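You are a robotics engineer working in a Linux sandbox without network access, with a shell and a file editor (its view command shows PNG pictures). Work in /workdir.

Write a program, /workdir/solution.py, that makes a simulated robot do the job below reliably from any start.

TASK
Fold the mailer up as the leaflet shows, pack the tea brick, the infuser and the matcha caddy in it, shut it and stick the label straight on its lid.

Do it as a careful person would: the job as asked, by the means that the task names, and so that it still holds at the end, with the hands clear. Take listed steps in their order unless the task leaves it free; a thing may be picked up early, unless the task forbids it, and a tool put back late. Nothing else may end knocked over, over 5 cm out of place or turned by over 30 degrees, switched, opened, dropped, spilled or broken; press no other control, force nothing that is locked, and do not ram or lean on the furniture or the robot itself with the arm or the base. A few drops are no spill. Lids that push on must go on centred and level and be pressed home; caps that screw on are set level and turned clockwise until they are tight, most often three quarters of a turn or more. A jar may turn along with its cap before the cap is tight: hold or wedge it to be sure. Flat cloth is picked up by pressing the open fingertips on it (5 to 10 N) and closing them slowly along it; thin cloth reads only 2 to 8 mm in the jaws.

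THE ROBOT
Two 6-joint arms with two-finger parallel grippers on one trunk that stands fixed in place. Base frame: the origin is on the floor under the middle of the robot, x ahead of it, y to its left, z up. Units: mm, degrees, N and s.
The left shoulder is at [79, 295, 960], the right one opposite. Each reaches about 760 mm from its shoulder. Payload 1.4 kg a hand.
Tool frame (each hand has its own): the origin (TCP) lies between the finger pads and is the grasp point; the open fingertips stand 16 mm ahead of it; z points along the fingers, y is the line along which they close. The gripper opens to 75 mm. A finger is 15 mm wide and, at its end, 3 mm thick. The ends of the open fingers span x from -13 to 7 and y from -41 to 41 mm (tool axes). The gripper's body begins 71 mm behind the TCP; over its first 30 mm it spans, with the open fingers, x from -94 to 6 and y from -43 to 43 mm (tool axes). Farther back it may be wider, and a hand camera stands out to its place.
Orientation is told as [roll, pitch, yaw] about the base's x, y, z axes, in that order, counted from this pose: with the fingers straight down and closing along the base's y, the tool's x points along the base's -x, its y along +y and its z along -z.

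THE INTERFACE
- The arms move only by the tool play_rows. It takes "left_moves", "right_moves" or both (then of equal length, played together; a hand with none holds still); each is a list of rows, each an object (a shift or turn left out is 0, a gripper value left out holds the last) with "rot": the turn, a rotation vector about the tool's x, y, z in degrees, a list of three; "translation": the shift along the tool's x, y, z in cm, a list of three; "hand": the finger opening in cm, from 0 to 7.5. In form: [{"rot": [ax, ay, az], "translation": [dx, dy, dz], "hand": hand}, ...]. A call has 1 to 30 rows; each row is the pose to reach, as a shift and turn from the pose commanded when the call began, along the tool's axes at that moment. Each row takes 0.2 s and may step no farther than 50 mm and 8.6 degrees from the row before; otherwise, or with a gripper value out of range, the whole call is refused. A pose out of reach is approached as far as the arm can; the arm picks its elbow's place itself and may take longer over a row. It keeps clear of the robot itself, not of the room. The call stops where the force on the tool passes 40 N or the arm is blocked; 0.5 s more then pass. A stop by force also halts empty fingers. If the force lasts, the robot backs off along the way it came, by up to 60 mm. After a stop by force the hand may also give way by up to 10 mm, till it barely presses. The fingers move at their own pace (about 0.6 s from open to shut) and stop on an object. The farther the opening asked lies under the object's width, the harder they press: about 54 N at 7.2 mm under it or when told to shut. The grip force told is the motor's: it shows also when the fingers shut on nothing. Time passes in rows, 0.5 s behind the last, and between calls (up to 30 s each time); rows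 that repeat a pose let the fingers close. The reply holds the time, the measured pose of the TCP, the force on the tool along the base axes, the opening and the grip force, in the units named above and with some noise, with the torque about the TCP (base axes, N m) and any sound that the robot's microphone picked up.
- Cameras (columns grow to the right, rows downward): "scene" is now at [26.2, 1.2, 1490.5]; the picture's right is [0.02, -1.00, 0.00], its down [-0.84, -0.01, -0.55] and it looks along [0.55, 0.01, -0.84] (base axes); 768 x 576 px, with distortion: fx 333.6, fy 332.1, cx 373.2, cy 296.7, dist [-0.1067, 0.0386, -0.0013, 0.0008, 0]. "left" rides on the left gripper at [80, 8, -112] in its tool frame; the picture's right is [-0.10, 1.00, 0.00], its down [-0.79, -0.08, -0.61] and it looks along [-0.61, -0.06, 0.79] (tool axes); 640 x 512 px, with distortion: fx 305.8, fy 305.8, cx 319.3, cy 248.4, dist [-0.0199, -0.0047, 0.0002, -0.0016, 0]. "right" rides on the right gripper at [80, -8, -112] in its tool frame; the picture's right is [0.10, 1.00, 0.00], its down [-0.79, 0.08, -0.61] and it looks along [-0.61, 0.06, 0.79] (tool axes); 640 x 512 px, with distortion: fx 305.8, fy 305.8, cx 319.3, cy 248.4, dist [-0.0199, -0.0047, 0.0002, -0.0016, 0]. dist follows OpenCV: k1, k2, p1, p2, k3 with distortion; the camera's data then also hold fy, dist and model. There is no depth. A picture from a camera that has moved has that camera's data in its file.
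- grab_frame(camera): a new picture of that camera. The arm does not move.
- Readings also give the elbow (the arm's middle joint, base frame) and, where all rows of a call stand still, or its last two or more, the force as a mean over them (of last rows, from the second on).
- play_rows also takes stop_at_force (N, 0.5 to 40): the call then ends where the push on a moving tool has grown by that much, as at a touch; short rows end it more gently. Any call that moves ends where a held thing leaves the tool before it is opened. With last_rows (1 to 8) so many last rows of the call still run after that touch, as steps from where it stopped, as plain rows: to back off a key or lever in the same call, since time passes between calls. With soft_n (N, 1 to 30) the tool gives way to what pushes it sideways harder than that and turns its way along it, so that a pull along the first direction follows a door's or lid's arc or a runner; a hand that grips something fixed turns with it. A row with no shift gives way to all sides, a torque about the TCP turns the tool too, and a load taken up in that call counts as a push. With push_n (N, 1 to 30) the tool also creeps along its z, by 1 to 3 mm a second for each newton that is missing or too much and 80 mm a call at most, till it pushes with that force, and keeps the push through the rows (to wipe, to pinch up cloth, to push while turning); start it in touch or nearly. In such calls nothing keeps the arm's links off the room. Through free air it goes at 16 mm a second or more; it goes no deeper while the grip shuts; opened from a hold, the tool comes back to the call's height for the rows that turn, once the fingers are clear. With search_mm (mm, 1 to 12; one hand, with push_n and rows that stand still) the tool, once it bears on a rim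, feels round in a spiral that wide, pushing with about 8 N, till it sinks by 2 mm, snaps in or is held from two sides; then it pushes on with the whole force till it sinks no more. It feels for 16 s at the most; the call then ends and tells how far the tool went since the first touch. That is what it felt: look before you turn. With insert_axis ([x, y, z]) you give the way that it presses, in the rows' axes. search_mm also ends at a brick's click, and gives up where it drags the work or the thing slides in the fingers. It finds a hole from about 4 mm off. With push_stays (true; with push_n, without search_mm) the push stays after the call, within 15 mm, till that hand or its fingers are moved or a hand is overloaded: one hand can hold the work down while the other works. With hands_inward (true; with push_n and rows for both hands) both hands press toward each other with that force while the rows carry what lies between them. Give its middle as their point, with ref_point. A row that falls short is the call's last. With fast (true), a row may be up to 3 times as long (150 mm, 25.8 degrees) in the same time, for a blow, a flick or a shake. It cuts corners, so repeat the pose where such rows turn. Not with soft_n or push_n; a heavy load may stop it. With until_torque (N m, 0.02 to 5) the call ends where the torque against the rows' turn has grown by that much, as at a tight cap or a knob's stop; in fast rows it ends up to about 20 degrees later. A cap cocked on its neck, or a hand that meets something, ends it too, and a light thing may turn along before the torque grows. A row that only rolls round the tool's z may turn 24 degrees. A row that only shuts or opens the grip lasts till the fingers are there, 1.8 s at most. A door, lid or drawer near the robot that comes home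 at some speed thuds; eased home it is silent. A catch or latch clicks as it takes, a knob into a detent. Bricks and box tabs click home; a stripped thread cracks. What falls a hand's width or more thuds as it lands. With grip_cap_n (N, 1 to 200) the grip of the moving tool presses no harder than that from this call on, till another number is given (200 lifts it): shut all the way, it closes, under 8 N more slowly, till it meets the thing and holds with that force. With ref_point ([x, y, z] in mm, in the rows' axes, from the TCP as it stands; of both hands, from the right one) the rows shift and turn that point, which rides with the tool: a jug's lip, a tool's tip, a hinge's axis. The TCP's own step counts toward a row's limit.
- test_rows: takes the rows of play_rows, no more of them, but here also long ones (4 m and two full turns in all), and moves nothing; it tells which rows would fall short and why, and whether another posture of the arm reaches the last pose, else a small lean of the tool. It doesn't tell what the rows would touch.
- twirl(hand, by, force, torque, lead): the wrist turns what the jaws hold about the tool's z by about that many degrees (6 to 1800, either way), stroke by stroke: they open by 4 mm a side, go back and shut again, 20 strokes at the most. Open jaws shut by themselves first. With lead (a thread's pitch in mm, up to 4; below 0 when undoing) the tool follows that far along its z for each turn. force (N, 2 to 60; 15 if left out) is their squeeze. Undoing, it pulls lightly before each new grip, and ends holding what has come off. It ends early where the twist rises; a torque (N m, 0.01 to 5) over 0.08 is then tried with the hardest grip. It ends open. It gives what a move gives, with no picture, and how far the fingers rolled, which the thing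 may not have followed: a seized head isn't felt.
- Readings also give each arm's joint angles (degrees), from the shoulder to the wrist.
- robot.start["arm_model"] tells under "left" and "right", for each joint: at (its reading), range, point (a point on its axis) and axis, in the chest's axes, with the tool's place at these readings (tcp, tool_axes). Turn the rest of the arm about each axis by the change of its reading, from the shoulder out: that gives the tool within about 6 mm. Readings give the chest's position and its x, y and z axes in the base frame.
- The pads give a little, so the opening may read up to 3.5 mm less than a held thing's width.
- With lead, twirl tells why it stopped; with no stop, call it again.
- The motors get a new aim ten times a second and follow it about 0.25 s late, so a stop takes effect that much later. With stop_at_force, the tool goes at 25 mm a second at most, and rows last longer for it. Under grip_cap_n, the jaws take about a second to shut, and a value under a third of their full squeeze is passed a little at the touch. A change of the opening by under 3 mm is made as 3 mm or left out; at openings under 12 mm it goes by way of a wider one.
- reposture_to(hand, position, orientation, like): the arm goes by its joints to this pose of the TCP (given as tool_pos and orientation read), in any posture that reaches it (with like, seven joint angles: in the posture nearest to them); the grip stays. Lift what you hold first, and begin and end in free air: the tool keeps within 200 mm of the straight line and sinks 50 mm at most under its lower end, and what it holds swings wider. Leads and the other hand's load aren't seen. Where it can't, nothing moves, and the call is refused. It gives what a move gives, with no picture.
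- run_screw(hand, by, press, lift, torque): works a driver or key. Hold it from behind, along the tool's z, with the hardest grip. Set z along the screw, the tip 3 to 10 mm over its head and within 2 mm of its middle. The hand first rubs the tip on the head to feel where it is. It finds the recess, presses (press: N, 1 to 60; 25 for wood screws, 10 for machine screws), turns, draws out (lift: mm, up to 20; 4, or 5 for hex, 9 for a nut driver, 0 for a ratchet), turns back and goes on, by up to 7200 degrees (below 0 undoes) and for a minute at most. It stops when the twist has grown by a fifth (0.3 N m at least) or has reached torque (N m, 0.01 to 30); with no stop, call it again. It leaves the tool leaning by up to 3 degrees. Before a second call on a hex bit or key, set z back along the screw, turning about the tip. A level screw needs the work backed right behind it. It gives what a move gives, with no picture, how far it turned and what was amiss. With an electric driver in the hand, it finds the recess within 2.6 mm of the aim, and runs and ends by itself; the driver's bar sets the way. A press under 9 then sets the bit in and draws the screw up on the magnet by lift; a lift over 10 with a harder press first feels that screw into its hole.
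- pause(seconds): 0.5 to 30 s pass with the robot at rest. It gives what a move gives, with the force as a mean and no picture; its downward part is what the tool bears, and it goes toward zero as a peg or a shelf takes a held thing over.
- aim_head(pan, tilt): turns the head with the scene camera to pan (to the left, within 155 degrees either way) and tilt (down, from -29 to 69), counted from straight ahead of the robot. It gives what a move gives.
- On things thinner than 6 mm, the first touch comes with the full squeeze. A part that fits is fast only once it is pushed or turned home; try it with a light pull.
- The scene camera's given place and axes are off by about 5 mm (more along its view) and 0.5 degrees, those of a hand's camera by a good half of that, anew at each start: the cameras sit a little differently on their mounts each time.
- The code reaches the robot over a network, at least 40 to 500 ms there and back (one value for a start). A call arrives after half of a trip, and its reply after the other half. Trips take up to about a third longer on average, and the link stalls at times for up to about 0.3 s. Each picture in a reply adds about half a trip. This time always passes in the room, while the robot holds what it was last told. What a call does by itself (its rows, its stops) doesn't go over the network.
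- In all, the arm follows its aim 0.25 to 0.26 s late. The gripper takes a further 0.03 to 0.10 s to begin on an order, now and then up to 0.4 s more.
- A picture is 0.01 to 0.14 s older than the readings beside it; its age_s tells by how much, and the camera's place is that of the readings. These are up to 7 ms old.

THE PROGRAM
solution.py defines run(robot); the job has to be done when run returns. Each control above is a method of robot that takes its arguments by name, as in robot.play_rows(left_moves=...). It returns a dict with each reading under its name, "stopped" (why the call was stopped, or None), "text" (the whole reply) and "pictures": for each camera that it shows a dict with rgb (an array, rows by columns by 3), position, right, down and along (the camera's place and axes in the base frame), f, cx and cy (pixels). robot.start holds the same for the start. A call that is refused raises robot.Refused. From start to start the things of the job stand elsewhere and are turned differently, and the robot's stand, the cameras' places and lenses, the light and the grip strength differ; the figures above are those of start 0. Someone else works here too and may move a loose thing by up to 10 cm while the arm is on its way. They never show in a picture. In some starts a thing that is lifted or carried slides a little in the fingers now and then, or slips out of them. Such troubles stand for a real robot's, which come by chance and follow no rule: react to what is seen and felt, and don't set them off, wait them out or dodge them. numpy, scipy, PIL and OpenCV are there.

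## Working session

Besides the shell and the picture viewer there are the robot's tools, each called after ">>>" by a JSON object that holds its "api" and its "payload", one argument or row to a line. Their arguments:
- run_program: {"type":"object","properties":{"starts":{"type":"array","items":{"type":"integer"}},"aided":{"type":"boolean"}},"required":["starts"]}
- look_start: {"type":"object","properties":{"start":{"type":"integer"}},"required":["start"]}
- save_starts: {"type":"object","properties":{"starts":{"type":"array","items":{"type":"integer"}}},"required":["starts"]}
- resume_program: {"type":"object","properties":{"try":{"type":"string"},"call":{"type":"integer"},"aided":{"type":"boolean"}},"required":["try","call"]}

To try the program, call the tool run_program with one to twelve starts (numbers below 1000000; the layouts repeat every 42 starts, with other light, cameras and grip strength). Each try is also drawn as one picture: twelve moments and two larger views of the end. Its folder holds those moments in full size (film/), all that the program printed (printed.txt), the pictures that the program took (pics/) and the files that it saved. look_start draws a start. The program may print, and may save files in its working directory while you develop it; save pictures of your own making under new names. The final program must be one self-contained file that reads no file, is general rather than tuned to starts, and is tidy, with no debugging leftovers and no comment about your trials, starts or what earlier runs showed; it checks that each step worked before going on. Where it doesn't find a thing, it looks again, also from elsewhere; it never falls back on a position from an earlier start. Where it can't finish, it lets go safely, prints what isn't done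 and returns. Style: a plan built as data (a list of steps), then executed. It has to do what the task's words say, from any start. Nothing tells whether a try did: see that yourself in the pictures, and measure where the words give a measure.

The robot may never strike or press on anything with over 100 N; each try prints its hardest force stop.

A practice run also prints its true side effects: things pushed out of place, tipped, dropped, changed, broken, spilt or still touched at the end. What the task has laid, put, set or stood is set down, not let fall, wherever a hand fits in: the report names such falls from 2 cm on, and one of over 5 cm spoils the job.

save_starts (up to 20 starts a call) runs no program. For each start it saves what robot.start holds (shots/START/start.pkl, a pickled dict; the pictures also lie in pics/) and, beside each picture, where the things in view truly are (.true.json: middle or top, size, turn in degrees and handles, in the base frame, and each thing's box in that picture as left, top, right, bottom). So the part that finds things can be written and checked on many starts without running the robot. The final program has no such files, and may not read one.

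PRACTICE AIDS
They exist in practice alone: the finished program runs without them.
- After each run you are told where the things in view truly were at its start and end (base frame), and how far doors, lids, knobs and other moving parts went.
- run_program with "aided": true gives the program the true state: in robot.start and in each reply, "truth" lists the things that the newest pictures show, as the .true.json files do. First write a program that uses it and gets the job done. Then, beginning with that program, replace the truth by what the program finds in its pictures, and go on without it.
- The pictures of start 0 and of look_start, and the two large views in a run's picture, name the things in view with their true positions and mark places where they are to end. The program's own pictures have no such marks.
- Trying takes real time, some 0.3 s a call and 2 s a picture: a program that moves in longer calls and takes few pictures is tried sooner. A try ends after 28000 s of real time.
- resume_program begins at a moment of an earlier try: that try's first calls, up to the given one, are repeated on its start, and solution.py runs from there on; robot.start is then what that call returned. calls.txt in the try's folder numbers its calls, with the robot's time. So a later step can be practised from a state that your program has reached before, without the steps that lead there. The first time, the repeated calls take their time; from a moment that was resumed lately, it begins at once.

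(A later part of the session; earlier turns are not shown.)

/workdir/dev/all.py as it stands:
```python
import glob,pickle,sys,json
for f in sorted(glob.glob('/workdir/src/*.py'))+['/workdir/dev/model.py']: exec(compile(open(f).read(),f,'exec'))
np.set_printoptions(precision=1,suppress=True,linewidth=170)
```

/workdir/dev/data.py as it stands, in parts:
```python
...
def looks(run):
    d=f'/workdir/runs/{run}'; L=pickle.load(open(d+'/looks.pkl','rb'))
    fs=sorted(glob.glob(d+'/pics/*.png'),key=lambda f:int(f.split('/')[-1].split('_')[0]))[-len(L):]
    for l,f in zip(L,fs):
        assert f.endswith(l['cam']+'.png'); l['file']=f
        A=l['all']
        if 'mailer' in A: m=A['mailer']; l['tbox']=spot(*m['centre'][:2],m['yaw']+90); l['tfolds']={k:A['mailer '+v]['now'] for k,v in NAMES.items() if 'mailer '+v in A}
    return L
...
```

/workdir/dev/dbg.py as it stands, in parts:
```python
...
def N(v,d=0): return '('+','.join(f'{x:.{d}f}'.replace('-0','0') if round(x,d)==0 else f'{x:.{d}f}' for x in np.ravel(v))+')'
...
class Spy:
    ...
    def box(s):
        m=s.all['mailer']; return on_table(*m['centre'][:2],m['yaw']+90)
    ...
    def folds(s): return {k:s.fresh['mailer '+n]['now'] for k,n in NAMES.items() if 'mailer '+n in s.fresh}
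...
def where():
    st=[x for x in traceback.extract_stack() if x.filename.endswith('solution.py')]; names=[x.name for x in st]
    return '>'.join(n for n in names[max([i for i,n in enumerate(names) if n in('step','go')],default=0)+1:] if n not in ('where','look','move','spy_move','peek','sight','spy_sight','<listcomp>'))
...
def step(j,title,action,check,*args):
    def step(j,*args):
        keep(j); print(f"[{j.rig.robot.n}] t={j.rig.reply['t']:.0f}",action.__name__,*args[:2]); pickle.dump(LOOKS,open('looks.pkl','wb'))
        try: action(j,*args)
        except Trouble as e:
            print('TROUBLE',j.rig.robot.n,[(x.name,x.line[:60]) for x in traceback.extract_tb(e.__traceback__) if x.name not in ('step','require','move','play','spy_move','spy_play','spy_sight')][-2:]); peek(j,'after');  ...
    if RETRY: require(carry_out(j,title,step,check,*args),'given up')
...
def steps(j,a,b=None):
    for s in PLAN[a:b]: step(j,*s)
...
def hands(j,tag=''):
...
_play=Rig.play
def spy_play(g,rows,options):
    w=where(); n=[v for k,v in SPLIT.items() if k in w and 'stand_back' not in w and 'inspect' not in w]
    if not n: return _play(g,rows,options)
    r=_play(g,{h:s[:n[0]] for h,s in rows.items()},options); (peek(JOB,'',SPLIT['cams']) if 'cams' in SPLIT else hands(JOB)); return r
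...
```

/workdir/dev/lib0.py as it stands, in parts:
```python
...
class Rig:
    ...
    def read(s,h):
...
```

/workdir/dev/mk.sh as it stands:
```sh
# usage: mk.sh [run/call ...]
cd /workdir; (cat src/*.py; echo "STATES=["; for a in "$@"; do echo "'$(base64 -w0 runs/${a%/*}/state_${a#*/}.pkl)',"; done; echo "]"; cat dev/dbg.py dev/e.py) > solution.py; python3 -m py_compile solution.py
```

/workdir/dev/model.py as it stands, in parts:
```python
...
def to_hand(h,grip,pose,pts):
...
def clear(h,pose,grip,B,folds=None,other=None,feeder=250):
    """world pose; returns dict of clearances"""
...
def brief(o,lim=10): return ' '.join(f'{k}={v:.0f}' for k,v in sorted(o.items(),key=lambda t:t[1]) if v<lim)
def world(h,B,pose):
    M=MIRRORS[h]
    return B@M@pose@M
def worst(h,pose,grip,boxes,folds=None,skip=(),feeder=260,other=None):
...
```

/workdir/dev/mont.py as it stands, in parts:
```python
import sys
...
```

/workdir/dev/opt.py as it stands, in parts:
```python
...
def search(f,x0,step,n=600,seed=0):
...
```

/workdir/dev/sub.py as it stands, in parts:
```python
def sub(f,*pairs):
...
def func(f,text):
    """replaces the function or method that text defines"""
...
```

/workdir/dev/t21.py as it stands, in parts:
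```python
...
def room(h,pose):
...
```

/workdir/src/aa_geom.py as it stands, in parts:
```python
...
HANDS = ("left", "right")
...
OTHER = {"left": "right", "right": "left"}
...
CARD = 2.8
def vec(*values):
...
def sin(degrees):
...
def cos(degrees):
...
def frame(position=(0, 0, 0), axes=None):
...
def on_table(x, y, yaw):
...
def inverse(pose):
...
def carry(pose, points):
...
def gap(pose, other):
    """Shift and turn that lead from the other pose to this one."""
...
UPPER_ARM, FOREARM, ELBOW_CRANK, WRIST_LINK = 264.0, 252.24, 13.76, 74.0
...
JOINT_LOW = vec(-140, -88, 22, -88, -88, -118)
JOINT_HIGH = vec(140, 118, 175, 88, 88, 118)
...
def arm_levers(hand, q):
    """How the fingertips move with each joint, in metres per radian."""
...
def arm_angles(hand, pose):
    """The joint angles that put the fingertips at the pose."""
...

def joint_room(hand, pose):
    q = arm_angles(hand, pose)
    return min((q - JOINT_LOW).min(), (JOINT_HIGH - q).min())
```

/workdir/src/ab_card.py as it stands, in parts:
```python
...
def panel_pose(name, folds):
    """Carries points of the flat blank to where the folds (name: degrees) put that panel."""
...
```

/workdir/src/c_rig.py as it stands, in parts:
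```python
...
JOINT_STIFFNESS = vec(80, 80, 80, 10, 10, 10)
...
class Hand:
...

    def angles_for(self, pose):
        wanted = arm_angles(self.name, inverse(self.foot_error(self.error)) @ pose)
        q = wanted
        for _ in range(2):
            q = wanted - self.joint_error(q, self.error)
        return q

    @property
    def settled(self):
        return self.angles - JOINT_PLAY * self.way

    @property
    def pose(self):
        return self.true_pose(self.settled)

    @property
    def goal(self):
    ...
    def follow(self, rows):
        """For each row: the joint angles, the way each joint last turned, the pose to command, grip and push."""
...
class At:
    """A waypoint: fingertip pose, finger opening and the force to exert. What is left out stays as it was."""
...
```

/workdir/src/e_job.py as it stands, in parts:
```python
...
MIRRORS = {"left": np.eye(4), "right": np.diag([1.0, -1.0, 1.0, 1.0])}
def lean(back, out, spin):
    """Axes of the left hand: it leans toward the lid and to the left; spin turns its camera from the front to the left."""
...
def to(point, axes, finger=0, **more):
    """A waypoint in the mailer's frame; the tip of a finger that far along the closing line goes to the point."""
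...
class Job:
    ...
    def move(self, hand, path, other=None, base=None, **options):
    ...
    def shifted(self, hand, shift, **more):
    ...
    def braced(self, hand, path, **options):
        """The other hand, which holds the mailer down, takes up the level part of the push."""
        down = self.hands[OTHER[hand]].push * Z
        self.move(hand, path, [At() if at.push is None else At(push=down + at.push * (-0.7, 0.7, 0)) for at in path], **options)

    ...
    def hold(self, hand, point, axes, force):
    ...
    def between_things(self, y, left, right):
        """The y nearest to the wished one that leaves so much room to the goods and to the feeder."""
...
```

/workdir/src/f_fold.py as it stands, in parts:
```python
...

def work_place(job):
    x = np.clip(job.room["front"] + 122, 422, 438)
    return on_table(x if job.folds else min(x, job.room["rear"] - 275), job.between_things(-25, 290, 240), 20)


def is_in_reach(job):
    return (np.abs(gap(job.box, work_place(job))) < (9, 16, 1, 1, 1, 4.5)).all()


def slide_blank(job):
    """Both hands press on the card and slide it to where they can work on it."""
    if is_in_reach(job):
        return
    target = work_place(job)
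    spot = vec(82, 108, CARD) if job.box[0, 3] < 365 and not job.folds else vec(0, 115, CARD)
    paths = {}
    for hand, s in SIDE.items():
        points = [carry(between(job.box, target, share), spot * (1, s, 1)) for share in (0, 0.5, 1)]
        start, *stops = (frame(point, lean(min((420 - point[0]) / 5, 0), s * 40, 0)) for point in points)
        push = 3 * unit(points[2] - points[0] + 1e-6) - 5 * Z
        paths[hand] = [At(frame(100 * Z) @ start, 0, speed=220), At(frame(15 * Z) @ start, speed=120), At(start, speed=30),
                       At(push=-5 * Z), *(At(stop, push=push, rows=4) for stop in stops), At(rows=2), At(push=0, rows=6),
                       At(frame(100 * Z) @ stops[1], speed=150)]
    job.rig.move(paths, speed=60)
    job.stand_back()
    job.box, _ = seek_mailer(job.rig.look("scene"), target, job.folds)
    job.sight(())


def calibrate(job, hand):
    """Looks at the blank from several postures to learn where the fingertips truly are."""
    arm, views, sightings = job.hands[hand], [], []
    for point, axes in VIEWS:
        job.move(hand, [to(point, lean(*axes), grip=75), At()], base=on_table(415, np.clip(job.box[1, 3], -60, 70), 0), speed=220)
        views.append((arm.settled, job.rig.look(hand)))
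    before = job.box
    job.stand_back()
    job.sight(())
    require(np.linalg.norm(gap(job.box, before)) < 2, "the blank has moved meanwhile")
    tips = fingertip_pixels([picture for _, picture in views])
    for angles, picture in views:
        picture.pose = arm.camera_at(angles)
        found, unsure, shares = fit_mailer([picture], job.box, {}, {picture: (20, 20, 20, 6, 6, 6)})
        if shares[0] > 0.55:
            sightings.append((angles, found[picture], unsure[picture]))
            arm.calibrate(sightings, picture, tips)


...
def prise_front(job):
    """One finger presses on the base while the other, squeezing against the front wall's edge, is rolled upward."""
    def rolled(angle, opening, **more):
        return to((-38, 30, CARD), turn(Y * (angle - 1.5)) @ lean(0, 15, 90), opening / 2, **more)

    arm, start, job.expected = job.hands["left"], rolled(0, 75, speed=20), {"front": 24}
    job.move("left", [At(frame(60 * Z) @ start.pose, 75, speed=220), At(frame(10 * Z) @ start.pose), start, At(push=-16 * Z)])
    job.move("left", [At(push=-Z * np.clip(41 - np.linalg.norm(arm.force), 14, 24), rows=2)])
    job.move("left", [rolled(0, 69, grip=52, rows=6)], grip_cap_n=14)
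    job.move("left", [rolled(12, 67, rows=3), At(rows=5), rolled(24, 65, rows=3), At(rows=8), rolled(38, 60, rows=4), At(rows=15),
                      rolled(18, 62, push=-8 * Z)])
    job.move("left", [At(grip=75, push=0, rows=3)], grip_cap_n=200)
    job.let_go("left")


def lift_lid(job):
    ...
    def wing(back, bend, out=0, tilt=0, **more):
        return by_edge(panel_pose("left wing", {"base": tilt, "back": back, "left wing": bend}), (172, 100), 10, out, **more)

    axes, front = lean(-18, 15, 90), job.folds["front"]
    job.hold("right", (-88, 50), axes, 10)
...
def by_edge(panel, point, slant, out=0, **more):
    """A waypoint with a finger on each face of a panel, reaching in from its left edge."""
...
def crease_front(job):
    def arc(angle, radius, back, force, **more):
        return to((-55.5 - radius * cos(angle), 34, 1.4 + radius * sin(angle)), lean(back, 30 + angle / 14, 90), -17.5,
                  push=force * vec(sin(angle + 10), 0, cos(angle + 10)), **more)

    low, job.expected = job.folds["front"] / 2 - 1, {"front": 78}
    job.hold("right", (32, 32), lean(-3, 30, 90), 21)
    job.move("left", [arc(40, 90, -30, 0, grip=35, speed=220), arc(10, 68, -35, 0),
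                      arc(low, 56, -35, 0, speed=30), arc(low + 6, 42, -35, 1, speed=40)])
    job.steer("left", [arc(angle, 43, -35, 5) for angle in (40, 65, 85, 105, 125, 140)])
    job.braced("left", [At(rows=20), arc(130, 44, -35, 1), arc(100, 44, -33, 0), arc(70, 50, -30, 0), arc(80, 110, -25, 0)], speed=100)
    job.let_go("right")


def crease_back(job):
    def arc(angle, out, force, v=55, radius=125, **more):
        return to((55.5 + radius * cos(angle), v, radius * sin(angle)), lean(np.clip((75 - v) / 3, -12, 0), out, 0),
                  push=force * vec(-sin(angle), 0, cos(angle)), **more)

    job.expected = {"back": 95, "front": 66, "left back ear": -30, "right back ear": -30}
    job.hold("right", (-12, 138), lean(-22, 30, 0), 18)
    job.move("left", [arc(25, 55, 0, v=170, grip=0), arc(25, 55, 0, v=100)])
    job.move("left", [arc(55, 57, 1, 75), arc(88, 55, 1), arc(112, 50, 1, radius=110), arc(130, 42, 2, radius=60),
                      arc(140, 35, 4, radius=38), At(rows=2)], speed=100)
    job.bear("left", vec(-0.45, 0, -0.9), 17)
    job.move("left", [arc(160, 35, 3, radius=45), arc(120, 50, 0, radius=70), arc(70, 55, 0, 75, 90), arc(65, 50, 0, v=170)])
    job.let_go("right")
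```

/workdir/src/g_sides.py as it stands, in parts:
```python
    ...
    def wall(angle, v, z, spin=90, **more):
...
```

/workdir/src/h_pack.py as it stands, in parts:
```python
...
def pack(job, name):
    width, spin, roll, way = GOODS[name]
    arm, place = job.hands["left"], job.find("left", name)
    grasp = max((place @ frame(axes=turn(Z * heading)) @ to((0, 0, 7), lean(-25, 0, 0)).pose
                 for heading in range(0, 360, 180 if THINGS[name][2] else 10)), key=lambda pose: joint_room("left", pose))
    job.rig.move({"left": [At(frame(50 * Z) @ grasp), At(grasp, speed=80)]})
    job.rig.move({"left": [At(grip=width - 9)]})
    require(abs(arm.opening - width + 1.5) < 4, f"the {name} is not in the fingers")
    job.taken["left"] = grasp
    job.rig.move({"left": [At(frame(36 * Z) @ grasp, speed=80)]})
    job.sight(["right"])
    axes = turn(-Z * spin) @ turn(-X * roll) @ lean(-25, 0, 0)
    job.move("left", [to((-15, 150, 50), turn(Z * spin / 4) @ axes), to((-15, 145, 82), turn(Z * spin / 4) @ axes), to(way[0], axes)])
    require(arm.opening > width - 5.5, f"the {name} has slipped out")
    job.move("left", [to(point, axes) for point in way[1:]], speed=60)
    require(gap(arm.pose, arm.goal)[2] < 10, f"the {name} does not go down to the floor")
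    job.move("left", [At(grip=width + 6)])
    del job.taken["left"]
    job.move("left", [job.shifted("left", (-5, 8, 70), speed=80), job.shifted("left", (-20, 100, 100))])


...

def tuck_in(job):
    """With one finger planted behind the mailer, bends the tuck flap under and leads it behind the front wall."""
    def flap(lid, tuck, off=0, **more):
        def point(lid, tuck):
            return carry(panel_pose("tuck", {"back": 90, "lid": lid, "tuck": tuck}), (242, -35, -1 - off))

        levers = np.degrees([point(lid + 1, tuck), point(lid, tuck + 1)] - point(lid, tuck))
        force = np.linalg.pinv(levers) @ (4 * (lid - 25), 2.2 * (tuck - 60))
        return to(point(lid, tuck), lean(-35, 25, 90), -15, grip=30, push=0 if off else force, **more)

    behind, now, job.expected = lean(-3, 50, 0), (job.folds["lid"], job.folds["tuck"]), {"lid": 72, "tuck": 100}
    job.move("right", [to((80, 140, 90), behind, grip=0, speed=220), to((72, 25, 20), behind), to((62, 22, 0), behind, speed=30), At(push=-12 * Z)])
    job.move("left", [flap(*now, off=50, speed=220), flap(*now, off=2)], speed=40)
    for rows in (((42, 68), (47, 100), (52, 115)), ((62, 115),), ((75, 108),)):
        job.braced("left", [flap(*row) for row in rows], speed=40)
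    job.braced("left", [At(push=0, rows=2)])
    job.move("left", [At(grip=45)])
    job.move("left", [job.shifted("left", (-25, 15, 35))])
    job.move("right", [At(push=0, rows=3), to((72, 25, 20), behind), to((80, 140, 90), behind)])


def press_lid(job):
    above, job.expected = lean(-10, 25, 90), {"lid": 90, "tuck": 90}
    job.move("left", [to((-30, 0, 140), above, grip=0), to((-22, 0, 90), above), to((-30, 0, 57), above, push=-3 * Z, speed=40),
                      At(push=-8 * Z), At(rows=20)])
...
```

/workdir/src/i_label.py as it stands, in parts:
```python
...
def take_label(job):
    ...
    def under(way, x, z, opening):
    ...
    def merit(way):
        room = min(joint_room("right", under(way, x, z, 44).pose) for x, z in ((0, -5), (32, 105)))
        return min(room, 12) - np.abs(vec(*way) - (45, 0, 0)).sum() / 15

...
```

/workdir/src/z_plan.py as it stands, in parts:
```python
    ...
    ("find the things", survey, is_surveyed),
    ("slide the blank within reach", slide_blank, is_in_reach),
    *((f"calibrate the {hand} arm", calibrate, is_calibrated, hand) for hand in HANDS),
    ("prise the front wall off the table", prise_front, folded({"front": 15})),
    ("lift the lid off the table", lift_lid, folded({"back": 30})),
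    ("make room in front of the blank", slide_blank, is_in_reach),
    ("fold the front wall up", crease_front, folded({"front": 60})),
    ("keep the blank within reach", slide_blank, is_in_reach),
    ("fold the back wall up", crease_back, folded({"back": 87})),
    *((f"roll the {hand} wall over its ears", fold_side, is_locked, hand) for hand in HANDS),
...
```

```bash
cd /workdir && cat > dev/t29.py <<'E'
exec(open('/workdir/dev/data.py').read())
def arc(angle, radius, back, force=5, out=30):
    return to((-55.5 - radius * cos(angle), 34, 1.4 + radius * sin(angle)), lean(back, out + angle / 14, 90), -17.5,push=force * vec(sin(angle + 10), 0, cos(angle + 10)))
path=[arc(40,90,-30),arc(10,68,-35),arc(6,56,-35)]+[arc(a,43,-35) for a in (12,40,85,125,140)]+[arc(80,110,-25)]
def info(h,B,at,push):
    p=world(h,B,at.pose); q=arm_angles(h,p); f=(B@MIRRORS[h])[:3,:3]@push
    return round(q[2]-ELBOW_CRANK),np.degrees(arm_levers(h,q).T@f/JOINT_STIFFNESS).round()[:5]
for h in HANDS:
  for B in ((422,-60,20),(422,-25,20),(430,20,20),(438,60,20),(422,100,20),(438,110,20),(422,100,10)):
    b=on_table(*B); hold=to((32,32,CARD),lean(-3,30,90))
    w=min(worst(h,a.pose,35,[B],None,skip=('tray','table'),feeder=228,other=(hold.pose,0)) for a in path)
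    print(h,B,w,'holder',worst(OTHER[h],hold.pose,0,[B],None,skip=('tray',),feeder=228),info(OTHER[h],b,hold,vec(0,0,-21)),info(OTHER[h],b,hold,vec(-5,0,-21))[1])
print('back holder')
res=[]
F=[{'back':b,'lid':min(0,152-b)*1.3,'front':75,'right back ear':0} for b in range(60,171,10)]
for u,v,back,out,spin in itertools.product((-30,-20,-12),(130,138,),(-22,-14,-6),(20,25,30),(-30,-15,0,15)):
    at=to((u,v,CARD),lean(back,out,spin))
    w=worst('right',at.pose,0,[(422,-60,20),(438,-25,20),(438,110,20),(422,60,20)],None,skip=('tray',),feeder=228)
    if w[0]<0: continue
    c=min((min(to_hand('left',0,at.pose,carry(panel_pose(k,f),PSAMP[k])).values()),k) for f in F for k in ('left wing','left back ear','lid','tuck','left front ear'))
    res.append((min(w[0],c[0]),(u,v,back,out,spin),w,(round(c[0]),c[1]),info('right',on_table(438,110,20),at,vec(0,0,-18))[1][3:],info('right',on_table(422,-40,20),at,vec(0,0,-18))[1][3:]))
for r in sorted(res,key=lambda r:-r[0])[:14]: print(*r[1:])
E
python3 dev/t29.py
```

```text
left (422, -60, 20) (11, 'plate@-60') holder (32, 'J6@-60') (71, array([ 0.,  7.,  4.,  2., -6.])) [ 0.  7.  5.  9. -6.]
left (422, -25, 20) (11, 'plate@-25') holder (36, 'J6@-25') (66, array([ 0.,  7.,  4.,  3., -6.])) [ 0.  8.  5. 10. -5.]
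left (430, 20, 20) (16, 'arm@20') holder (41, 'J6@20') (55, array([ 0.,  7.,  4.,  4., -6.])) [ 1.  8.  5. 11. -5.]
left (438, 60, 20) (16, 'arm@60') holder (33, 'J3@60') (41, array([ 0.,  8.,  4.,  4., -6.])) [ 1.  9.  5. 11. -4.]
left (422, 100, 20) (11, 'plate@100') holder (28, 'J3@100') (36, array([ 0.,  8.,  4.,  5., -6.])) [ 1.  9.  5. 12. -4.]
left (438, 110, 20) (16, 'arm@110') holder (10, 'J3@110') (18, array([ 0.,  8.,  4.,  5., -6.])) [ 1.  9.  5. 12. -4.]
left (422, 100, 10) (11, 'J3@100') holder (41, 'J3@100') (49, array([ 0.,  8.,  4.,  7., -5.])) [ 1.  9.  5. 13. -2.]
right (422, -60, 20) (-2, 'feeder@-60') holder (61, 'table@-60') (80, array([ 0.,  7.,  4., 10.,  2.])) [-2.  8.  5. 14. -2.]
right (422, -25, 20) (-2, 'feeder@-25') holder (61, 'table@-25') (87, array([ 0.,  7.,  4., 10.,  3.])) [-1.  7.  5. 14. -2.]
right (430, 20, 20) (-2, 'feeder@20') holder (61, 'table@20') (91, array([0., 7., 4., 9., 3.])) [-1.  7.  5. 14. -1.]
right (438, 60, 20) (-2, 'feeder@60') holder (61, 'table@60') (94, array([0., 6., 4., 9., 4.])) [-1.  7.  5. 14. -0.]
right (422, 100, 20) (-2, 'feeder@100') holder (60, 'J3@100') (102, array([0., 6., 4., 8., 4.])) [-1.  7.  5. 14.  1.]
right (438, 110, 20) (-2, 'feeder@110') holder (61, 'table@110') (98, array([0., 6., 4., 8., 4.])) [-1.  7.  5. 14.  1.]
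right (422, 100, 10) (9, 'feeder@100') holder (59, 'J6@100') (96, array([0., 6., 4., 7., 5.])) [-1.  7.  5. 13.  2.]
back holder
(-30, 138, -6, 25, -15) (7, 'feeder@-25') (8, 'left wing') [-1. -9.] [-5. -8.]
(-20, 138, -6, 25, -15) (8, 'feeder@-25') (6, 'left wing') [-1. -9.] [-5. -8.]
(-12, 130, -14, 30, -15) (6, 'feeder@-25') (6, 'left wing') [  3. -10.] [ -2. -10.]
(-20, 130, -6, 30, -15) (7, 'feeder@-25') (5, 'left wing') [ -1. -11.] [ -5. -10.]
(-12, 138, -6, 25, -15) (10, 'feeder@-25') (5, 'left wing') [-1. -9.] [-5. -8.]
(-12, 138, -14, 25, -15) (5, 'feeder@-25') (7, 'left wing') [ 3. -9.] [-1. -9.]
(-12, 130, -6, 30, -15) (9, 'feeder@-25') (5, 'left wing') [ -1. -11.] [ -5. -10.]
(-12, 138, -6, 25, 0) (12, 'feeder@-25') (5, 'left wing') [-1. -8.] [-4. -7.]
(-12, 138, -6, 20, -30) (6, 'feeder@-25') (5, 'left wing') [-0. -9.] [-4. -8.]
(-20, 138, -6, 25, 0) (10, 'feeder@-25') (5, 'left wing') [-1. -8.] [-4. -7.]
(-30, 130, -6, 30, 0) (5, 'feeder@-25') (4, 'left wing') [ -1. -10.] [-5. -9.]
(-30, 138, -6, 25, 0) (8, 'feeder@-25') (4, 'left wing') [-1. -8.] [-4. -7.]
(-12, 138, -6, 30, 0) (4, 'feeder@-25') (9, 'left wing') [ -1. -10.] [-5. -9.]
(-20, 138, -6, 20, -30) (6, 'feeder@-25') (4, 'left wing') [-0. -9.] [-4. -8.]
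```

```bash
cd /workdir && cat > dev/t30.py <<'E'
exec(open('/workdir/dev/data.py').read())
for slant in (10,3,-4,-10):
    def wing(back, bend, out=0, tilt=0, **more):
        return by_edge(panel_pose("left wing", {"base": tilt, "back": back, "left wing": bend}), (172, 100), slant, out, **more).pose
    at=wing(0,25,tilt=10); path=[frame((-10,50,30))@at,frame((-5,45,3))@at,at,wing(25,22),wing(50,14),wing(75,6),wing(100,0),wing(55,12,60)]
    hold=to((-35,55,CARD),lean(-18,15,90)).pose
    for B in ((390,-75,24),(422,-60,16),(440,-25,24),(440,60,15),(440,110,15),(400,120,15)):
        print(slant,B,[f"{w[0]}{w[1].split('@')[0]}" for w in (worst('left',p,50 if i<3 else 0,[B],None,skip=('tray',),other=(hold,0)) for i,p in enumerate(path))])
E
python3 dev/t30.py
```

```text
10 (390, -75, 24) ['30J5', '30J5', '33J5', '37J5', '37J4', '20J4', '8J4', '34J5']
10 (422, -60, 16) ['26J5', '26J5', '28J5', '31J5', '31J5', '31J5', '23J4', '24J5']
10 (440, -25, 24) ['27J5', '27J5', '29J5', '32J5', '33J5', '31J4', '17J4', '26J5']
10 (440, 60, 15) ['4J3', '-10J3', '2J3', '23J5', '19J5', '14J5', '13J5', '14J5']
10 (440, 110, 15) ['-44J3', '-50J3', '-40J3', '22J5', '16J5', '10J5', '8J5', '13J5']
10 (400, 120, 15) ['-2J4', '0J4', '15J4', '22J5', '15J5', '9J5', '8J5', '14J5']
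3 (390, -75, 24) ['34J5', '34J5', '36table', '42J5', '19J4', '1J4', '-11J4', '13J4']
3 (422, -60, 16) ['29J5', '29J5', '32J5', '34J5', '31table', '15J4', '3J4', '25J5']
3 (440, -25, 24) ['30J5', '30J5', '33J5', '36J5', '30J4', '10J4', '-3J4', '26J4']
3 (440, 60, 15) ['23J5', '23J5', '25J5', '23J5', '18J5', '11J5', '8J5', '10J5']
3 (440, 110, 15) ['20J3', '17J3', '23J5', '21J5', '13J5', '5J5', '1J5', '7J5']
3 (400, 120, 15) ['24J5', '23J5', '23J5', '20J5', '11J5', '3J5', '-26J6', '8J5']
-4 (390, -75, 24) ['40J5', '38table', '35table', '28J4', '2J4', '-18J4', '-29J4', '-10J4']
-4 (422, -60, 16) ['33J5', '33J5', '35table', '33table', '18J4', '-5J4', '-18J4', '8J4']
-4 (440, -25, 24) ['34J5', '34J5', '35table', '33table', '12J4', '-10J4', '-23J4', '2J4']
-4 (440, 60, 15) ['24J5', '24J5', '27J5', '25J5', '18table', '-8J4', '-38J4', '9J5']
-4 (440, 110, 15) ['22J5', '22J5', '24J5', '21J5', '13J5', '-17J4', '-99J4', '4J5']
-4 (400, 120, 15) ['22J5', '22J5', '23J5', '20J5', '10J5', '-40J4', '-131J4', '2J5']
-10 (390, -75, 24) ['38J4', '34J4', '33table', '17J4', '-11J4', '-31J4', '-42J4', '-27J4']
-10 (422, -60, 16) ['37J5', '36table', '33table', '24table', '4J4', '-20J4', '-35J4', '-10J4']
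-10 (440, -25, 24) ['39J5', '36table', '33table', '24table', '-2J4', '-25J4', '-38J4', '-16J4']
-10 (440, 60, 15) ['26J5', '26J5', '29J5', '24table', '7table', '-32J4', '-68J4', '-6J4']
-10 (440, 110, 15) ['23J5', '23J5', '26J5', '23J5', '7table', '-46J4', '-98J4', '-9J4']
-10 (400, 120, 15) ['22J5', '22J5', '24J5', '21J5', '7J4', '-66J4', '-119J4', '-29J4']
```

```bash
cd /workdir && grep -n "joint_room" -r src dev/dbg.py dev/model.py dev/dry.py | cut -c1-120; python3 - <<'E'
exec(open('dev/sub.py').read())
s=open('src/aa_geom.py').read(); open('src/aa_geom.py','w').write(s[:s.index('\n\ndef joint_room')])
sub('c_rig','''    @property
    def settled(self):''','''    def room(self, *waypoints):
        """How many degrees the joints stay within their limits."""
        q = np.array([self.angles_for(at.pose) for at in waypoints])
        return min((q - JOINT_LOW).min(), (JOINT_HIGH - q).min())

    @property
    def settled(self):''')
sub('h_pack','key=lambda pose: joint_room("left", pose))','key=lambda pose: arm.room(At(pose)))')
sub('i_label','''        room = min(joint_room("right", under(way, x, z, 44).pose) for x, z in ((0, -5), (32, 105)))''','''        room = job.hands["right"].room(under(way, 0, -5, 44), under(way, 32, 105, 0))''')
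func('f_fold','''
def work_place(job):
    x = np.clip(job.room["front"] + 122, 422, 436)
    if job.folds.get("back", 0) < 25:
        x = min(x, job.room["rear"] - 275)
    return on_table(x, job.between_things(-25, 290, 240), 20)
''')
sub('f_fold','''    """Both hands press on the card and slide it to where they can work on it."""
    if is_in_reach(job):
        return
    target = work_place(job)
    spot = vec(82, 108, CARD) if job.box[0, 3] < 365 and not job.folds else vec(0, 115, CARD)''','''    """Both hands press on the card and slide it."""
    spot = vec(82, 104, CARD) if job.box[0, 3] < 365 and job.folds.get("back", 0) < 8 else vec(0, 104, CARD)''',
'def slide_blank(job):','def slide_blank(job, target):','s * 40, 0)','s * 33, 0)',
'''def calibrate(job, hand):''','''def bring_in_reach(job):
    for _ in range(3):
        if not is_in_reach(job):
            slide_blank(job, work_place(job))


def calibrate(job, hand):''',
'''    arm, start, job.expected = job.hands["left"]''','''    bring_in_reach(job)
    arm, start, job.expected = job.hands["left"]''',
'''(172, 100), 10, out, **more)

    axes, front = lean(-18, 15, 90), job.folds["front"]''','''(172, 100), slant, out, **more)

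    bring_in_reach(job)
    axes, front, slant = lean(-18, 15, 90), job.folds["front"], np.interp(job.box[1, 3], (0, 100), (10, 4))''',
'''    low, job.expected = job.folds["front"] / 2''','''    bring_in_reach(job)
    low, job.expected = job.folds["front"] / 2''',
'''    job.expected = {"back": 95,''','''    bring_in_reach(job)
    job.expected = {"back": 95,''','(-12, 138), lean(-22, 30, 0), 18','(-14, 135), lean(-8, 28, -5), 18',
'(9, 16, 1, 1, 1, 4.5)','(14, 16, 1, 1, 1, 4.5)')
sub('z_plan','''slide_blank, is_in_reach),
    *((f"cal''','''bring_in_reach, is_in_reach),
    *((f"cal''','''    ("make room in front of the blank", slide_blank, is_in_reach),
''','','''    ("keep the blank within reach", slide_blank, is_in_reach),
''','')
sub('dev/dbg.py','''def spy_play(g,rows,options):
''','''TR=open('trace.txt','w',1)
_play0=_play
def _play(g,rows,options):
    C={h:[s[2] for s in g.hands[h].follow(some)] for h,some in rows.items()}; before={h:g.hands[h].reading for h in rows}
    try: return _play0(g,rows,options)
    except Trouble as e:
        m=re.search(r'row (\\d+)',str(e))
        if m:
            for h in rows: c=C[h][int(m[1])-1]; print('   STOPPED',h,N(gap(c,before[h])),N(arm_angles(h,c)-arm_angles(h,before[h])),file=TR)
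        raise
    finally:
        I=inverse(JOB.box); print(g.robot.n,where().replace('>spy_play>_play',''),' '.join(f"{h[0]}{N((I@H.pose)[:3,3])}d{N(I[:3,:3]@gap(H.pose,H.goal)[:3])}"+(f"P{N(I[:3,:3]@H.push)}e{np.abs(arm_angles(h,H.command)-H.angles).max():.0f}" if H.push.any() else '')+f"F{N(I[:3,:3]@H.force)}g{H.opening:.0f}" for h,H in g.hands.items() if h in rows or H.push.any()),file=TR)
def spy_play(g,rows,options):
''',"'spy_play','spy_sight')]","'spy_play','_play','spy_sight')]")
E
python3 dev/dry.py 1 8
```

```text
src/h_pack.py:32:                 for heading in range(0, 360, 180 if THINGS[name][2] else 10)), key=lambda pose: joint_
src/i_label.py:20:        room = min(joint_room("right", under(way, x, z, 44).pose) for x, z in ((0, -5), (32, 105)))
src/aa_geom.py:135:def joint_room(hand, pose):
1 bring_in_reach 13s
2 nop 0s
3 nop 0s
4 prise_front 23s
     prise_front:104 l stretch 40@2 43@4 43@14 44@0 46@1 
     prise_front:104 l strain5 12@3 12@14 11@0 11@1 11@2 11@4 +2
     prise_front:104 l strain4 13@8 12@6 11@7 11@11 11@15 10@5 
5 lift_lid 28s
     lift_lid:126 l J5 4@8 
     lift_lid:127 l J5 5@8 
6 crease_front 27s
     hold:83 r stretch 29@8 37@6 38@7 45@15 46@11 
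     crease_front:147 r stretch 29@8 37@6 38@7 45@15 46@11 
     crease_front:147 r strain4 10@6 10@8 
     crease_front:148 r stretch 29@8 37@6 38@7 45@15 46@11 
     let_go:88 r stretch 29@8 37@6 38@7 45@15 46@11 
7 crease_back 40s
     crease_back:163 l strain4 22@1 22@3 22@14 21@0 21@2 21@4 +8
     crease_back:164 l strain4 16@1 16@2 16@3 16@9 16@14 15@0 +8
```

```bash
cd /workdir && sed -i 's/(14, 16, 1, 1, 1, 4.5)/(9, 16, 1, 1, 1, 4.5)/' src/f_fold.py && cat > dev/t31.py <<'E'
exec(open('/workdir/dev/data.py').read())
F0={'back':90,'front':90,**{f'{s} {k}':90 for s in HANDS for k in ('front ear','back ear','outer','top','inner','wing')}}
Bs=[(393,25,0),(393,60,0),(400,-10,3),(393,40,-5)]
for bv,pv,out,bk in ((22,-35,50,-3),(10,-42,50,-3),(10,-42,55,-3),(5,-40,55,-3),(10,-42,55,0),(0,-35,57,0)):
    def flap(lid,tuck,off=0): return to(carry(panel_pose("tuck", {"back": 90, "lid": lid, "tuck": tuck}), (242, pv, -1 - off)), lean(-35, 25, 90), -15).pose
    hold=to((62,bv,0),lean(bk,out,0)).pose
    print(bv,pv,out,bk,'holder',[brief(clear('right',world('right',on_table(*B),hold),0,on_table(*B),{**F0,'lid':45,'tuck':60},feeder=195),14) for B in Bs[:2]])
    print('   ',[worst('left',flap(l,t),30,Bs,{**F0,'lid':l,'tuck':t},skip=('tuck/f','tray'),other=(hold,0)) for l,t in ((46,59),(42,68),(47,100),(52,115),(62,115),(75,108))])
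print([(flap(l,t)[:3,3].round().tolist(),{k:round(v) for k,v in to_hand('left',30,flap(l,t),carry(panel_pose('tuck',{**F0,'lid':l,'tuck':t}),PSAMP['tuck'])).items() if v<20}) for l,t in ((46,59),(42,68),(47,100),(52,115),(62,115),(75,108))])
E
python3 dev/t31.py; ls runs/096_start4/film; grep -E "^(29[0-9]|30[0-4]) " runs/096_start4/calls.txt | tr '\n' ';'
```

```text
22 -35 50 -3 holder ['right outer/body=-2 back/body=-1 right back ear/body=-1 base/fb=0 lid/slide=0 right top/body=1 right wing/body=1 right inner/body=2', 'right outer/body=-2 back/body=-1 right back ear/body=-1 base/fb=0 lid/slide=0 right top/body=1 right wing/body=1 right inner/body=2']
    [(6, 'lid/fa@25'), (5, 'lid/fa@25'), (3, 'lid/fa@25'), (3, 'lid/fa@25'), (2, 'lid/fa@25'), (0, 'lid/fa@25')]
10 -42 50 -3 holder ['right outer/body=-2 back/body=-1 right back ear/body=-1 lid/body=-1 base/fb=0 right wing/body=1 right top/body=1 right inner/body=1', 'right outer/body=-2 back/body=-1 right back ear/body=-1 lid/body=-1 base/fb=0 right wing/body=1 right top/body=1 right inner/body=1']
    [(6, 'lid/fa@25'), (5, 'lid/fa@25'), (3, 'lid/fa@25'), (3, 'lid/fa@25'), (2, 'lid/fa@25'), (0, 'lid/fa@25')]
10 -42 55 -3 holder ['right outer/body=-3 back/body=-1 right back ear/body=-1 lid/body=-1 base/fb=0 right top/body=1 right wing/body=1 right inner/body=1 table=8 feeder=12', 'right outer/body=-3 back/body=-1 right back ear/body=-1 lid/body=-1 base/fb=0 right top/body=1 right wing/body=1 right inner/body=1 table=8 feeder=12']
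    [(6, 'lid/fa@25'), (5, 'lid/fa@25'), (3, 'lid/fa@25'), (3, 'lid/fa@25'), (2, 'lid/fa@25'), (0, 'lid/fa@25')]
5 -40 55 -3 holder ['right outer/body=-3 back/body=-1 right back ear/body=-1 lid/body=-1 base/fb=-0 right top/body=1 right wing/body=1 right inner/body=1 table=8', 'right outer/body=-3 back/body=-1 right back ear/body=-1 lid/body=-1 base/fb=-0 right top/body=1 right wing/body=1 right inner/body=1 table=8']
    [(6, 'lid/fa@25'), (5, 'lid/fa@25'), (3, 'lid/fa@25'), (2, 'lid/fa@25'), (2, 'lid/fa@25'), (0, 'lid/fa@25')]
10 -42 55 0 holder ['back/fb=0 base/fb=0 right outer/body=2 lid/body=3 right back ear/body=3 right wing/body=5 right top/body=5 right inner/body=6 table=9 feeder=12', 'back/fb=0 base/fb=0 right outer/body=2 lid/body=3 right back ear/body=3 right wing/body=5 right top/body=5 right inner/body=6 table=9 feeder=12']
    [(6, 'lid/fa@25'), (5, 'lid/fa@25'), (3, 'lid/fa@25'), (3, 'lid/fa@25'), (2, 'lid/fa@25'), (0, 'lid/fa@25')]
0 -35 57 0 holder ['back/fb=0 base/fb=0 right outer/body=2 lid/body=3 right back ear/body=3 right wing/body=5 right top/body=5 right inner/body=6 table=6 feeder=12', 'back/fb=0 base/fb=0 right outer/body=2 lid/body=3 right back ear/body=3 right wing/body=5 right top/body=5 right inner/body=6 table=6 feeder=12']
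    [(6, 'lid/fa@25'), (5, 'lid/fa@25'), (3, 'lid/fa@25'), (3, 'lid/fa@25'), (2, 'lid/fa@25'), (0, 'lid/fa@25')]
[([-34.0, -35.0, 136.0], {'fa': 7, 'fb': 1}), ([-28.0, -35.0, 139.0], {'fa': 6, 'fb': 1}), ([-26.0, -35.0, 120.0], {'fa': 5, 'fb': 1}), ([-25.0, -35.0, 109.0], {'fa': 8, 'fb': 2}), ([-31.0, -35.0, 92.0], {'fa': 11, 'fb': 2}), ([-37.0, -35.0, 69.0], {'fa': 13, 'fb': 2})]
00_0s.png
01_34s.png
02_106s.png
03_147s.png
04_221s.png
05_297s.png
06_406s.png
07_444s.png
08_468s.png
09_518s.png
10_638s.png
11_692s.png
290 613.5 s grab_frame;291 613.8 s grab_frame;292 621.0 s play_rows;293 624.1 s play_rows;294 626.2 s play_rows;295 628.0 s play_rows;296 629.3 s play_rows;297 630.5 s play_rows;298 631.4 s play_rows;299 632.5 s play_rows;300 635.0 s play_rows;301 638.1 s play_rows;302 638.3 s grab_frame;303 638.6 s grab_frame;304 638.9 s grab_frame;
```

```bash
cd /workdir && python3 - <<'E'
exec(open('/workdir/dev/data.py').read())
L=[l for l in looks('096_start4') if 289<=l['n']<=304]
os.system('python3 dev/mont.py 3 450 crop=230,200,530,420 '+' '.join(l['file'] for l in L))
E
```

```text
(no output)
```

View /tmp/a.png

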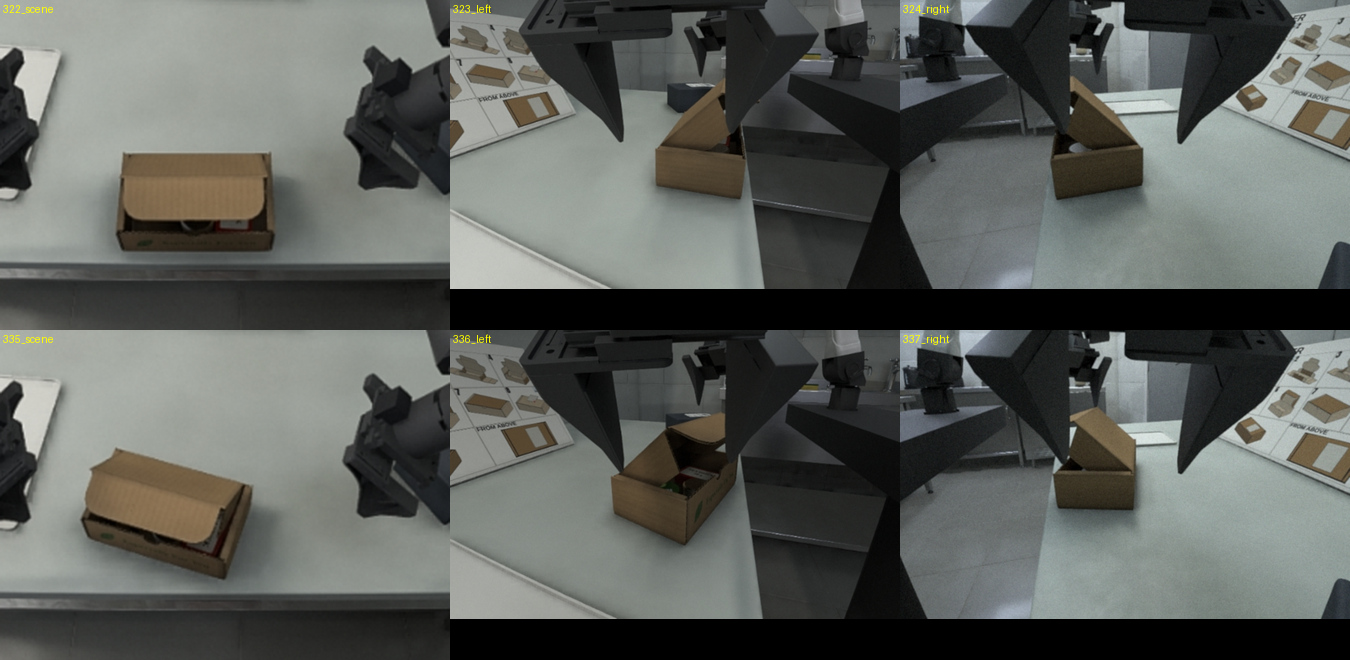

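```bash
cd /workdir && cat > dev/t32.py <<'E'
exec(open('/workdir/dev/data.py').read())
from multiprocessing import Pool
F0={'back':89,'front':90,**{f'{s} {k}':90 for s in HANDS for k in ('front ear','back ear','outer','top','inner')},'left wing':96,'right wing':96}
Bs=[(393,25,0),(393,65,0),(400,-10,3),(420,40,-3)]
hold=to((-55.5,35,33),lean(0,30,90)).pose
def f(a):
    lid,tuck,u,v,slant=a
    def held(l,t): return by_edge(panel_pose('tuck',{'back':89,'lid':l,'tuck':t}),(u,v),slant).pose
    w=(99,'')
    for l,t in ((lid,tuck),(-13,12),((lid-13)/2,tuck/2),(-10,75)):
        w=min(w,(*worst('left',held(l,t),3,Bs,{**F0,'lid':l,'tuck':t},skip=('tuck/f','tray'),other=(hold,3)),t))
        if w[0]<-6: break
    return w,a
R=Pool(2).map(f,list(itertools.product((-45,-60,-75),(110,125,140),(247,253),(-10,10,28,42),(40,49,58,67,76))))
for t in (110,125,140):
  for l in (-45,-60,-75): print(*sorted([r for r in R if r[1][:2]==(l,t)],reverse=True)[:2])
for w,lv,out,bk in ((64,32,50,-1),(64,32,45,-1),(60,30,50,0),(70,35,45,0),(64,25,50,-1)):
    h=to((62,lv,0),lean(bk,out,0),w/2).pose; print(w,lv,out,carry(h,[(2,w/2,0),(2,-w/2,0)]).round().tolist(),[brief(clear('right',world('right',on_table(*B),h),w,on_table(*B),{**F0,'lid':45,'tuck':70},feeder=195),14) for B in Bs[1:2]],
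      [worst('left',to(carry(panel_pose("tuck", {"back": 90, "lid": l, "tuck": t}), (250, -30, -1)), lean(-35, 25, 90), -19).pose,38,Bs,None,skip=('tray',),other=(h,w)) for l,t in ((45,70),(58,110),(74,105))])
E
time python3 dev/t32.py
```

```text
((11, 'left wing/fb@25', 110), (-45, 110, 253, 28, 40)) ((9, 'left wing/fb@25', 110), (-45, 110, 253, 42, 49))
((16, 'arm@-10', 75), (-60, 110, 253, 10, 40)) ((14, 'J4@40', 12), (-60, 110, 253, 28, 49))
((16, 'arm@-10', 75), (-75, 110, 253, 10, 40)) ((14, 'J4@40', 12), (-75, 110, 253, 28, 49))
((4, 'J4@65', 125), (-45, 125, 247, 42, 58)) ((4, 'J4@65', 125), (-45, 125, 247, 10, 40))
((9, 'arm@-10', 125), (-60, 125, 253, 28, 49)) ((9, 'arm@-10', 125), (-60, 125, 253, 10, 40))
((12, 'arm@-10', 75), (-75, 125, 253, 10, 49)) ((11, 'arm@-10', 75), (-75, 125, 253, -10, 40))
((-17, 'arm@-10', 140), (-45, 140, 247, -10, 67)) ((-17, 'J4@65', 140), (-45, 140, 253, -10, 67))
((3, 'J4@65', 140), (-60, 140, 247, -10, 40)) ((2, 'J4@65', 140), (-60, 140, 247, 10, 49))
((10, 'arm@-10', 75), (-75, 140, 247, 10, 49)) ((9, 'arm@-10', 140), (-75, 140, 253, -10, 40))
64 32 50 [[62.0, 32.0, 0.0], [62.0, -9.0, 49.0]] ['back/fa=-1 lid/fa=-1 base/fb=0 right outer/slide=2 right back ear/slide=2 right wing/slide=4 right top/body=4 right inner/slide=5'] [(42, 'J3@65'), (37, 'arm@-10'), (36, 'J3@65')]
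64 32 45 [[62.0, 32.0, 0.0], [62.0, -13.0, 45.0]] ['lid/fa=-1 back/fa=-1 base/fb=0 right outer/slide=2 right back ear/slide=2 right wing/slide=4 right top/body=4 right inner/slide=5'] [(42, 'J3@65'), (31, 'arm@-10'), (35, 'arm@-10')]
60 30 50 [[62.0, 30.0, 0.0], [62.0, -9.0, 46.0]] ['back/fa=-1 lid/fa=-1 base/fb=0 right outer/body=2 right back ear/fb=3 right wing/slide=5 right top/body=5 right inner/body=6'] [(42, 'J3@65'), (37, 'arm@-10'), (36, 'J3@65')]
70 35 45 [[62.0, 35.0, 0.0], [62.0, -14.0, 49.0]] ['back/fa=-1 lid/fa=-1 base/fb=1 right outer/fb=2 right back ear/fb=3 right wing/slide=5 right top/body=5 right inner/slide=7'] [(42, 'J3@65'), (33, 'arm@-10'), (34, 'arm@-10')]
64 25 50 [[62.0, 25.0, 0.0], [62.0, -16.0, 49.0]] ['lid/fa=-1 back/fa=-1 base/fb=1 right outer/body=1 right back ear/body=1 right wing/body=4 right top/body=4 right inner/body=4'] [(42, 'J3@65'), (33, 'arm@-10'), (36, 'J3@65')]
real	0m8.554s
user	0m14.738s
sys	0m0.135s
```

```bash
cd /workdir && grep -h "seek label" runs/09[0-5]_*/log.txt | tail; python3 - <<'E'
exec(open('dev/sub.py').read())
func('h_pack','''
def tuck_in(job):
    """With the right fingers planted behind the mailer, bends the tuck flap under and leads it behind the front wall."""
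    def flap(lid, tuck, off=0, **more):
        def point(lid, tuck):
            return carry(panel_pose("tuck", {"back": 90, "lid": lid, "tuck": tuck}), (247, -32, -1 - off))

        levers = np.degrees([point(lid + 1, tuck), point(lid, tuck + 1)] - point(lid, tuck))
        force = np.linalg.pinv(levers) @ (4 * (lid - 25), 2.2 * (tuck - 60))
        return to(point(lid, tuck), lean(-35, 25, 90), -17.5, grip=35, push=0 if off else force, **more)

    def behind(*point, **more):
        return to(point, lean(-1, 48, 0), 31, **more)

    now, job.expected = (job.folds["lid"], job.folds["tuck"]), {"lid": 72, "tuck": 100}
    job.move("right", [behind(85, 150, 90, grip=62, speed=220), behind(74, 33, 20), behind(63, 28, 0, speed=30), At(push=-12 * Z)])
    job.move("left", [flap(*now, off=50, speed=220), flap(*now, off=2)], speed=40)
    for rows in (((44, 70), (48, 98), (53, 113)), ((62, 114),), ((73, 108),)):
        job.move("left", [flap(*row) for row in rows], speed=40)
    job.move("left", [At(push=0, rows=2)])
    job.move("left", [At(grip=48)])
    job.move("left", [job.shifted("left", (-25, 15, 35))])
    job.move("right", [At(push=0, rows=3), behind(74, 33, 20), behind(85, 150, 90)])
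''')
sub('e_job','''        self.move(hand, path, [At() if at.push is None else At(push=down + at.push * (-0.7, 0.7, 0)) for at in path], **options)''',
'''        bracing = [At() if at.push is None else At(push=down + np.clip(at.push * (-0.7, 0.7, 0), -4, 4)) for at in path]
        self.move(hand, path, bracing, **options)''')
E
cat > dev/e.py <<'E'
ATTEMPTS=3
PEEK=[('steer',('scene',)),('tuck_in',('scene',))]
def go(j): steps(j,0)
E
python3 dev/dry.py 18 19; sh dev/mk.sh
```

```text
18 tuck_in 22s
```

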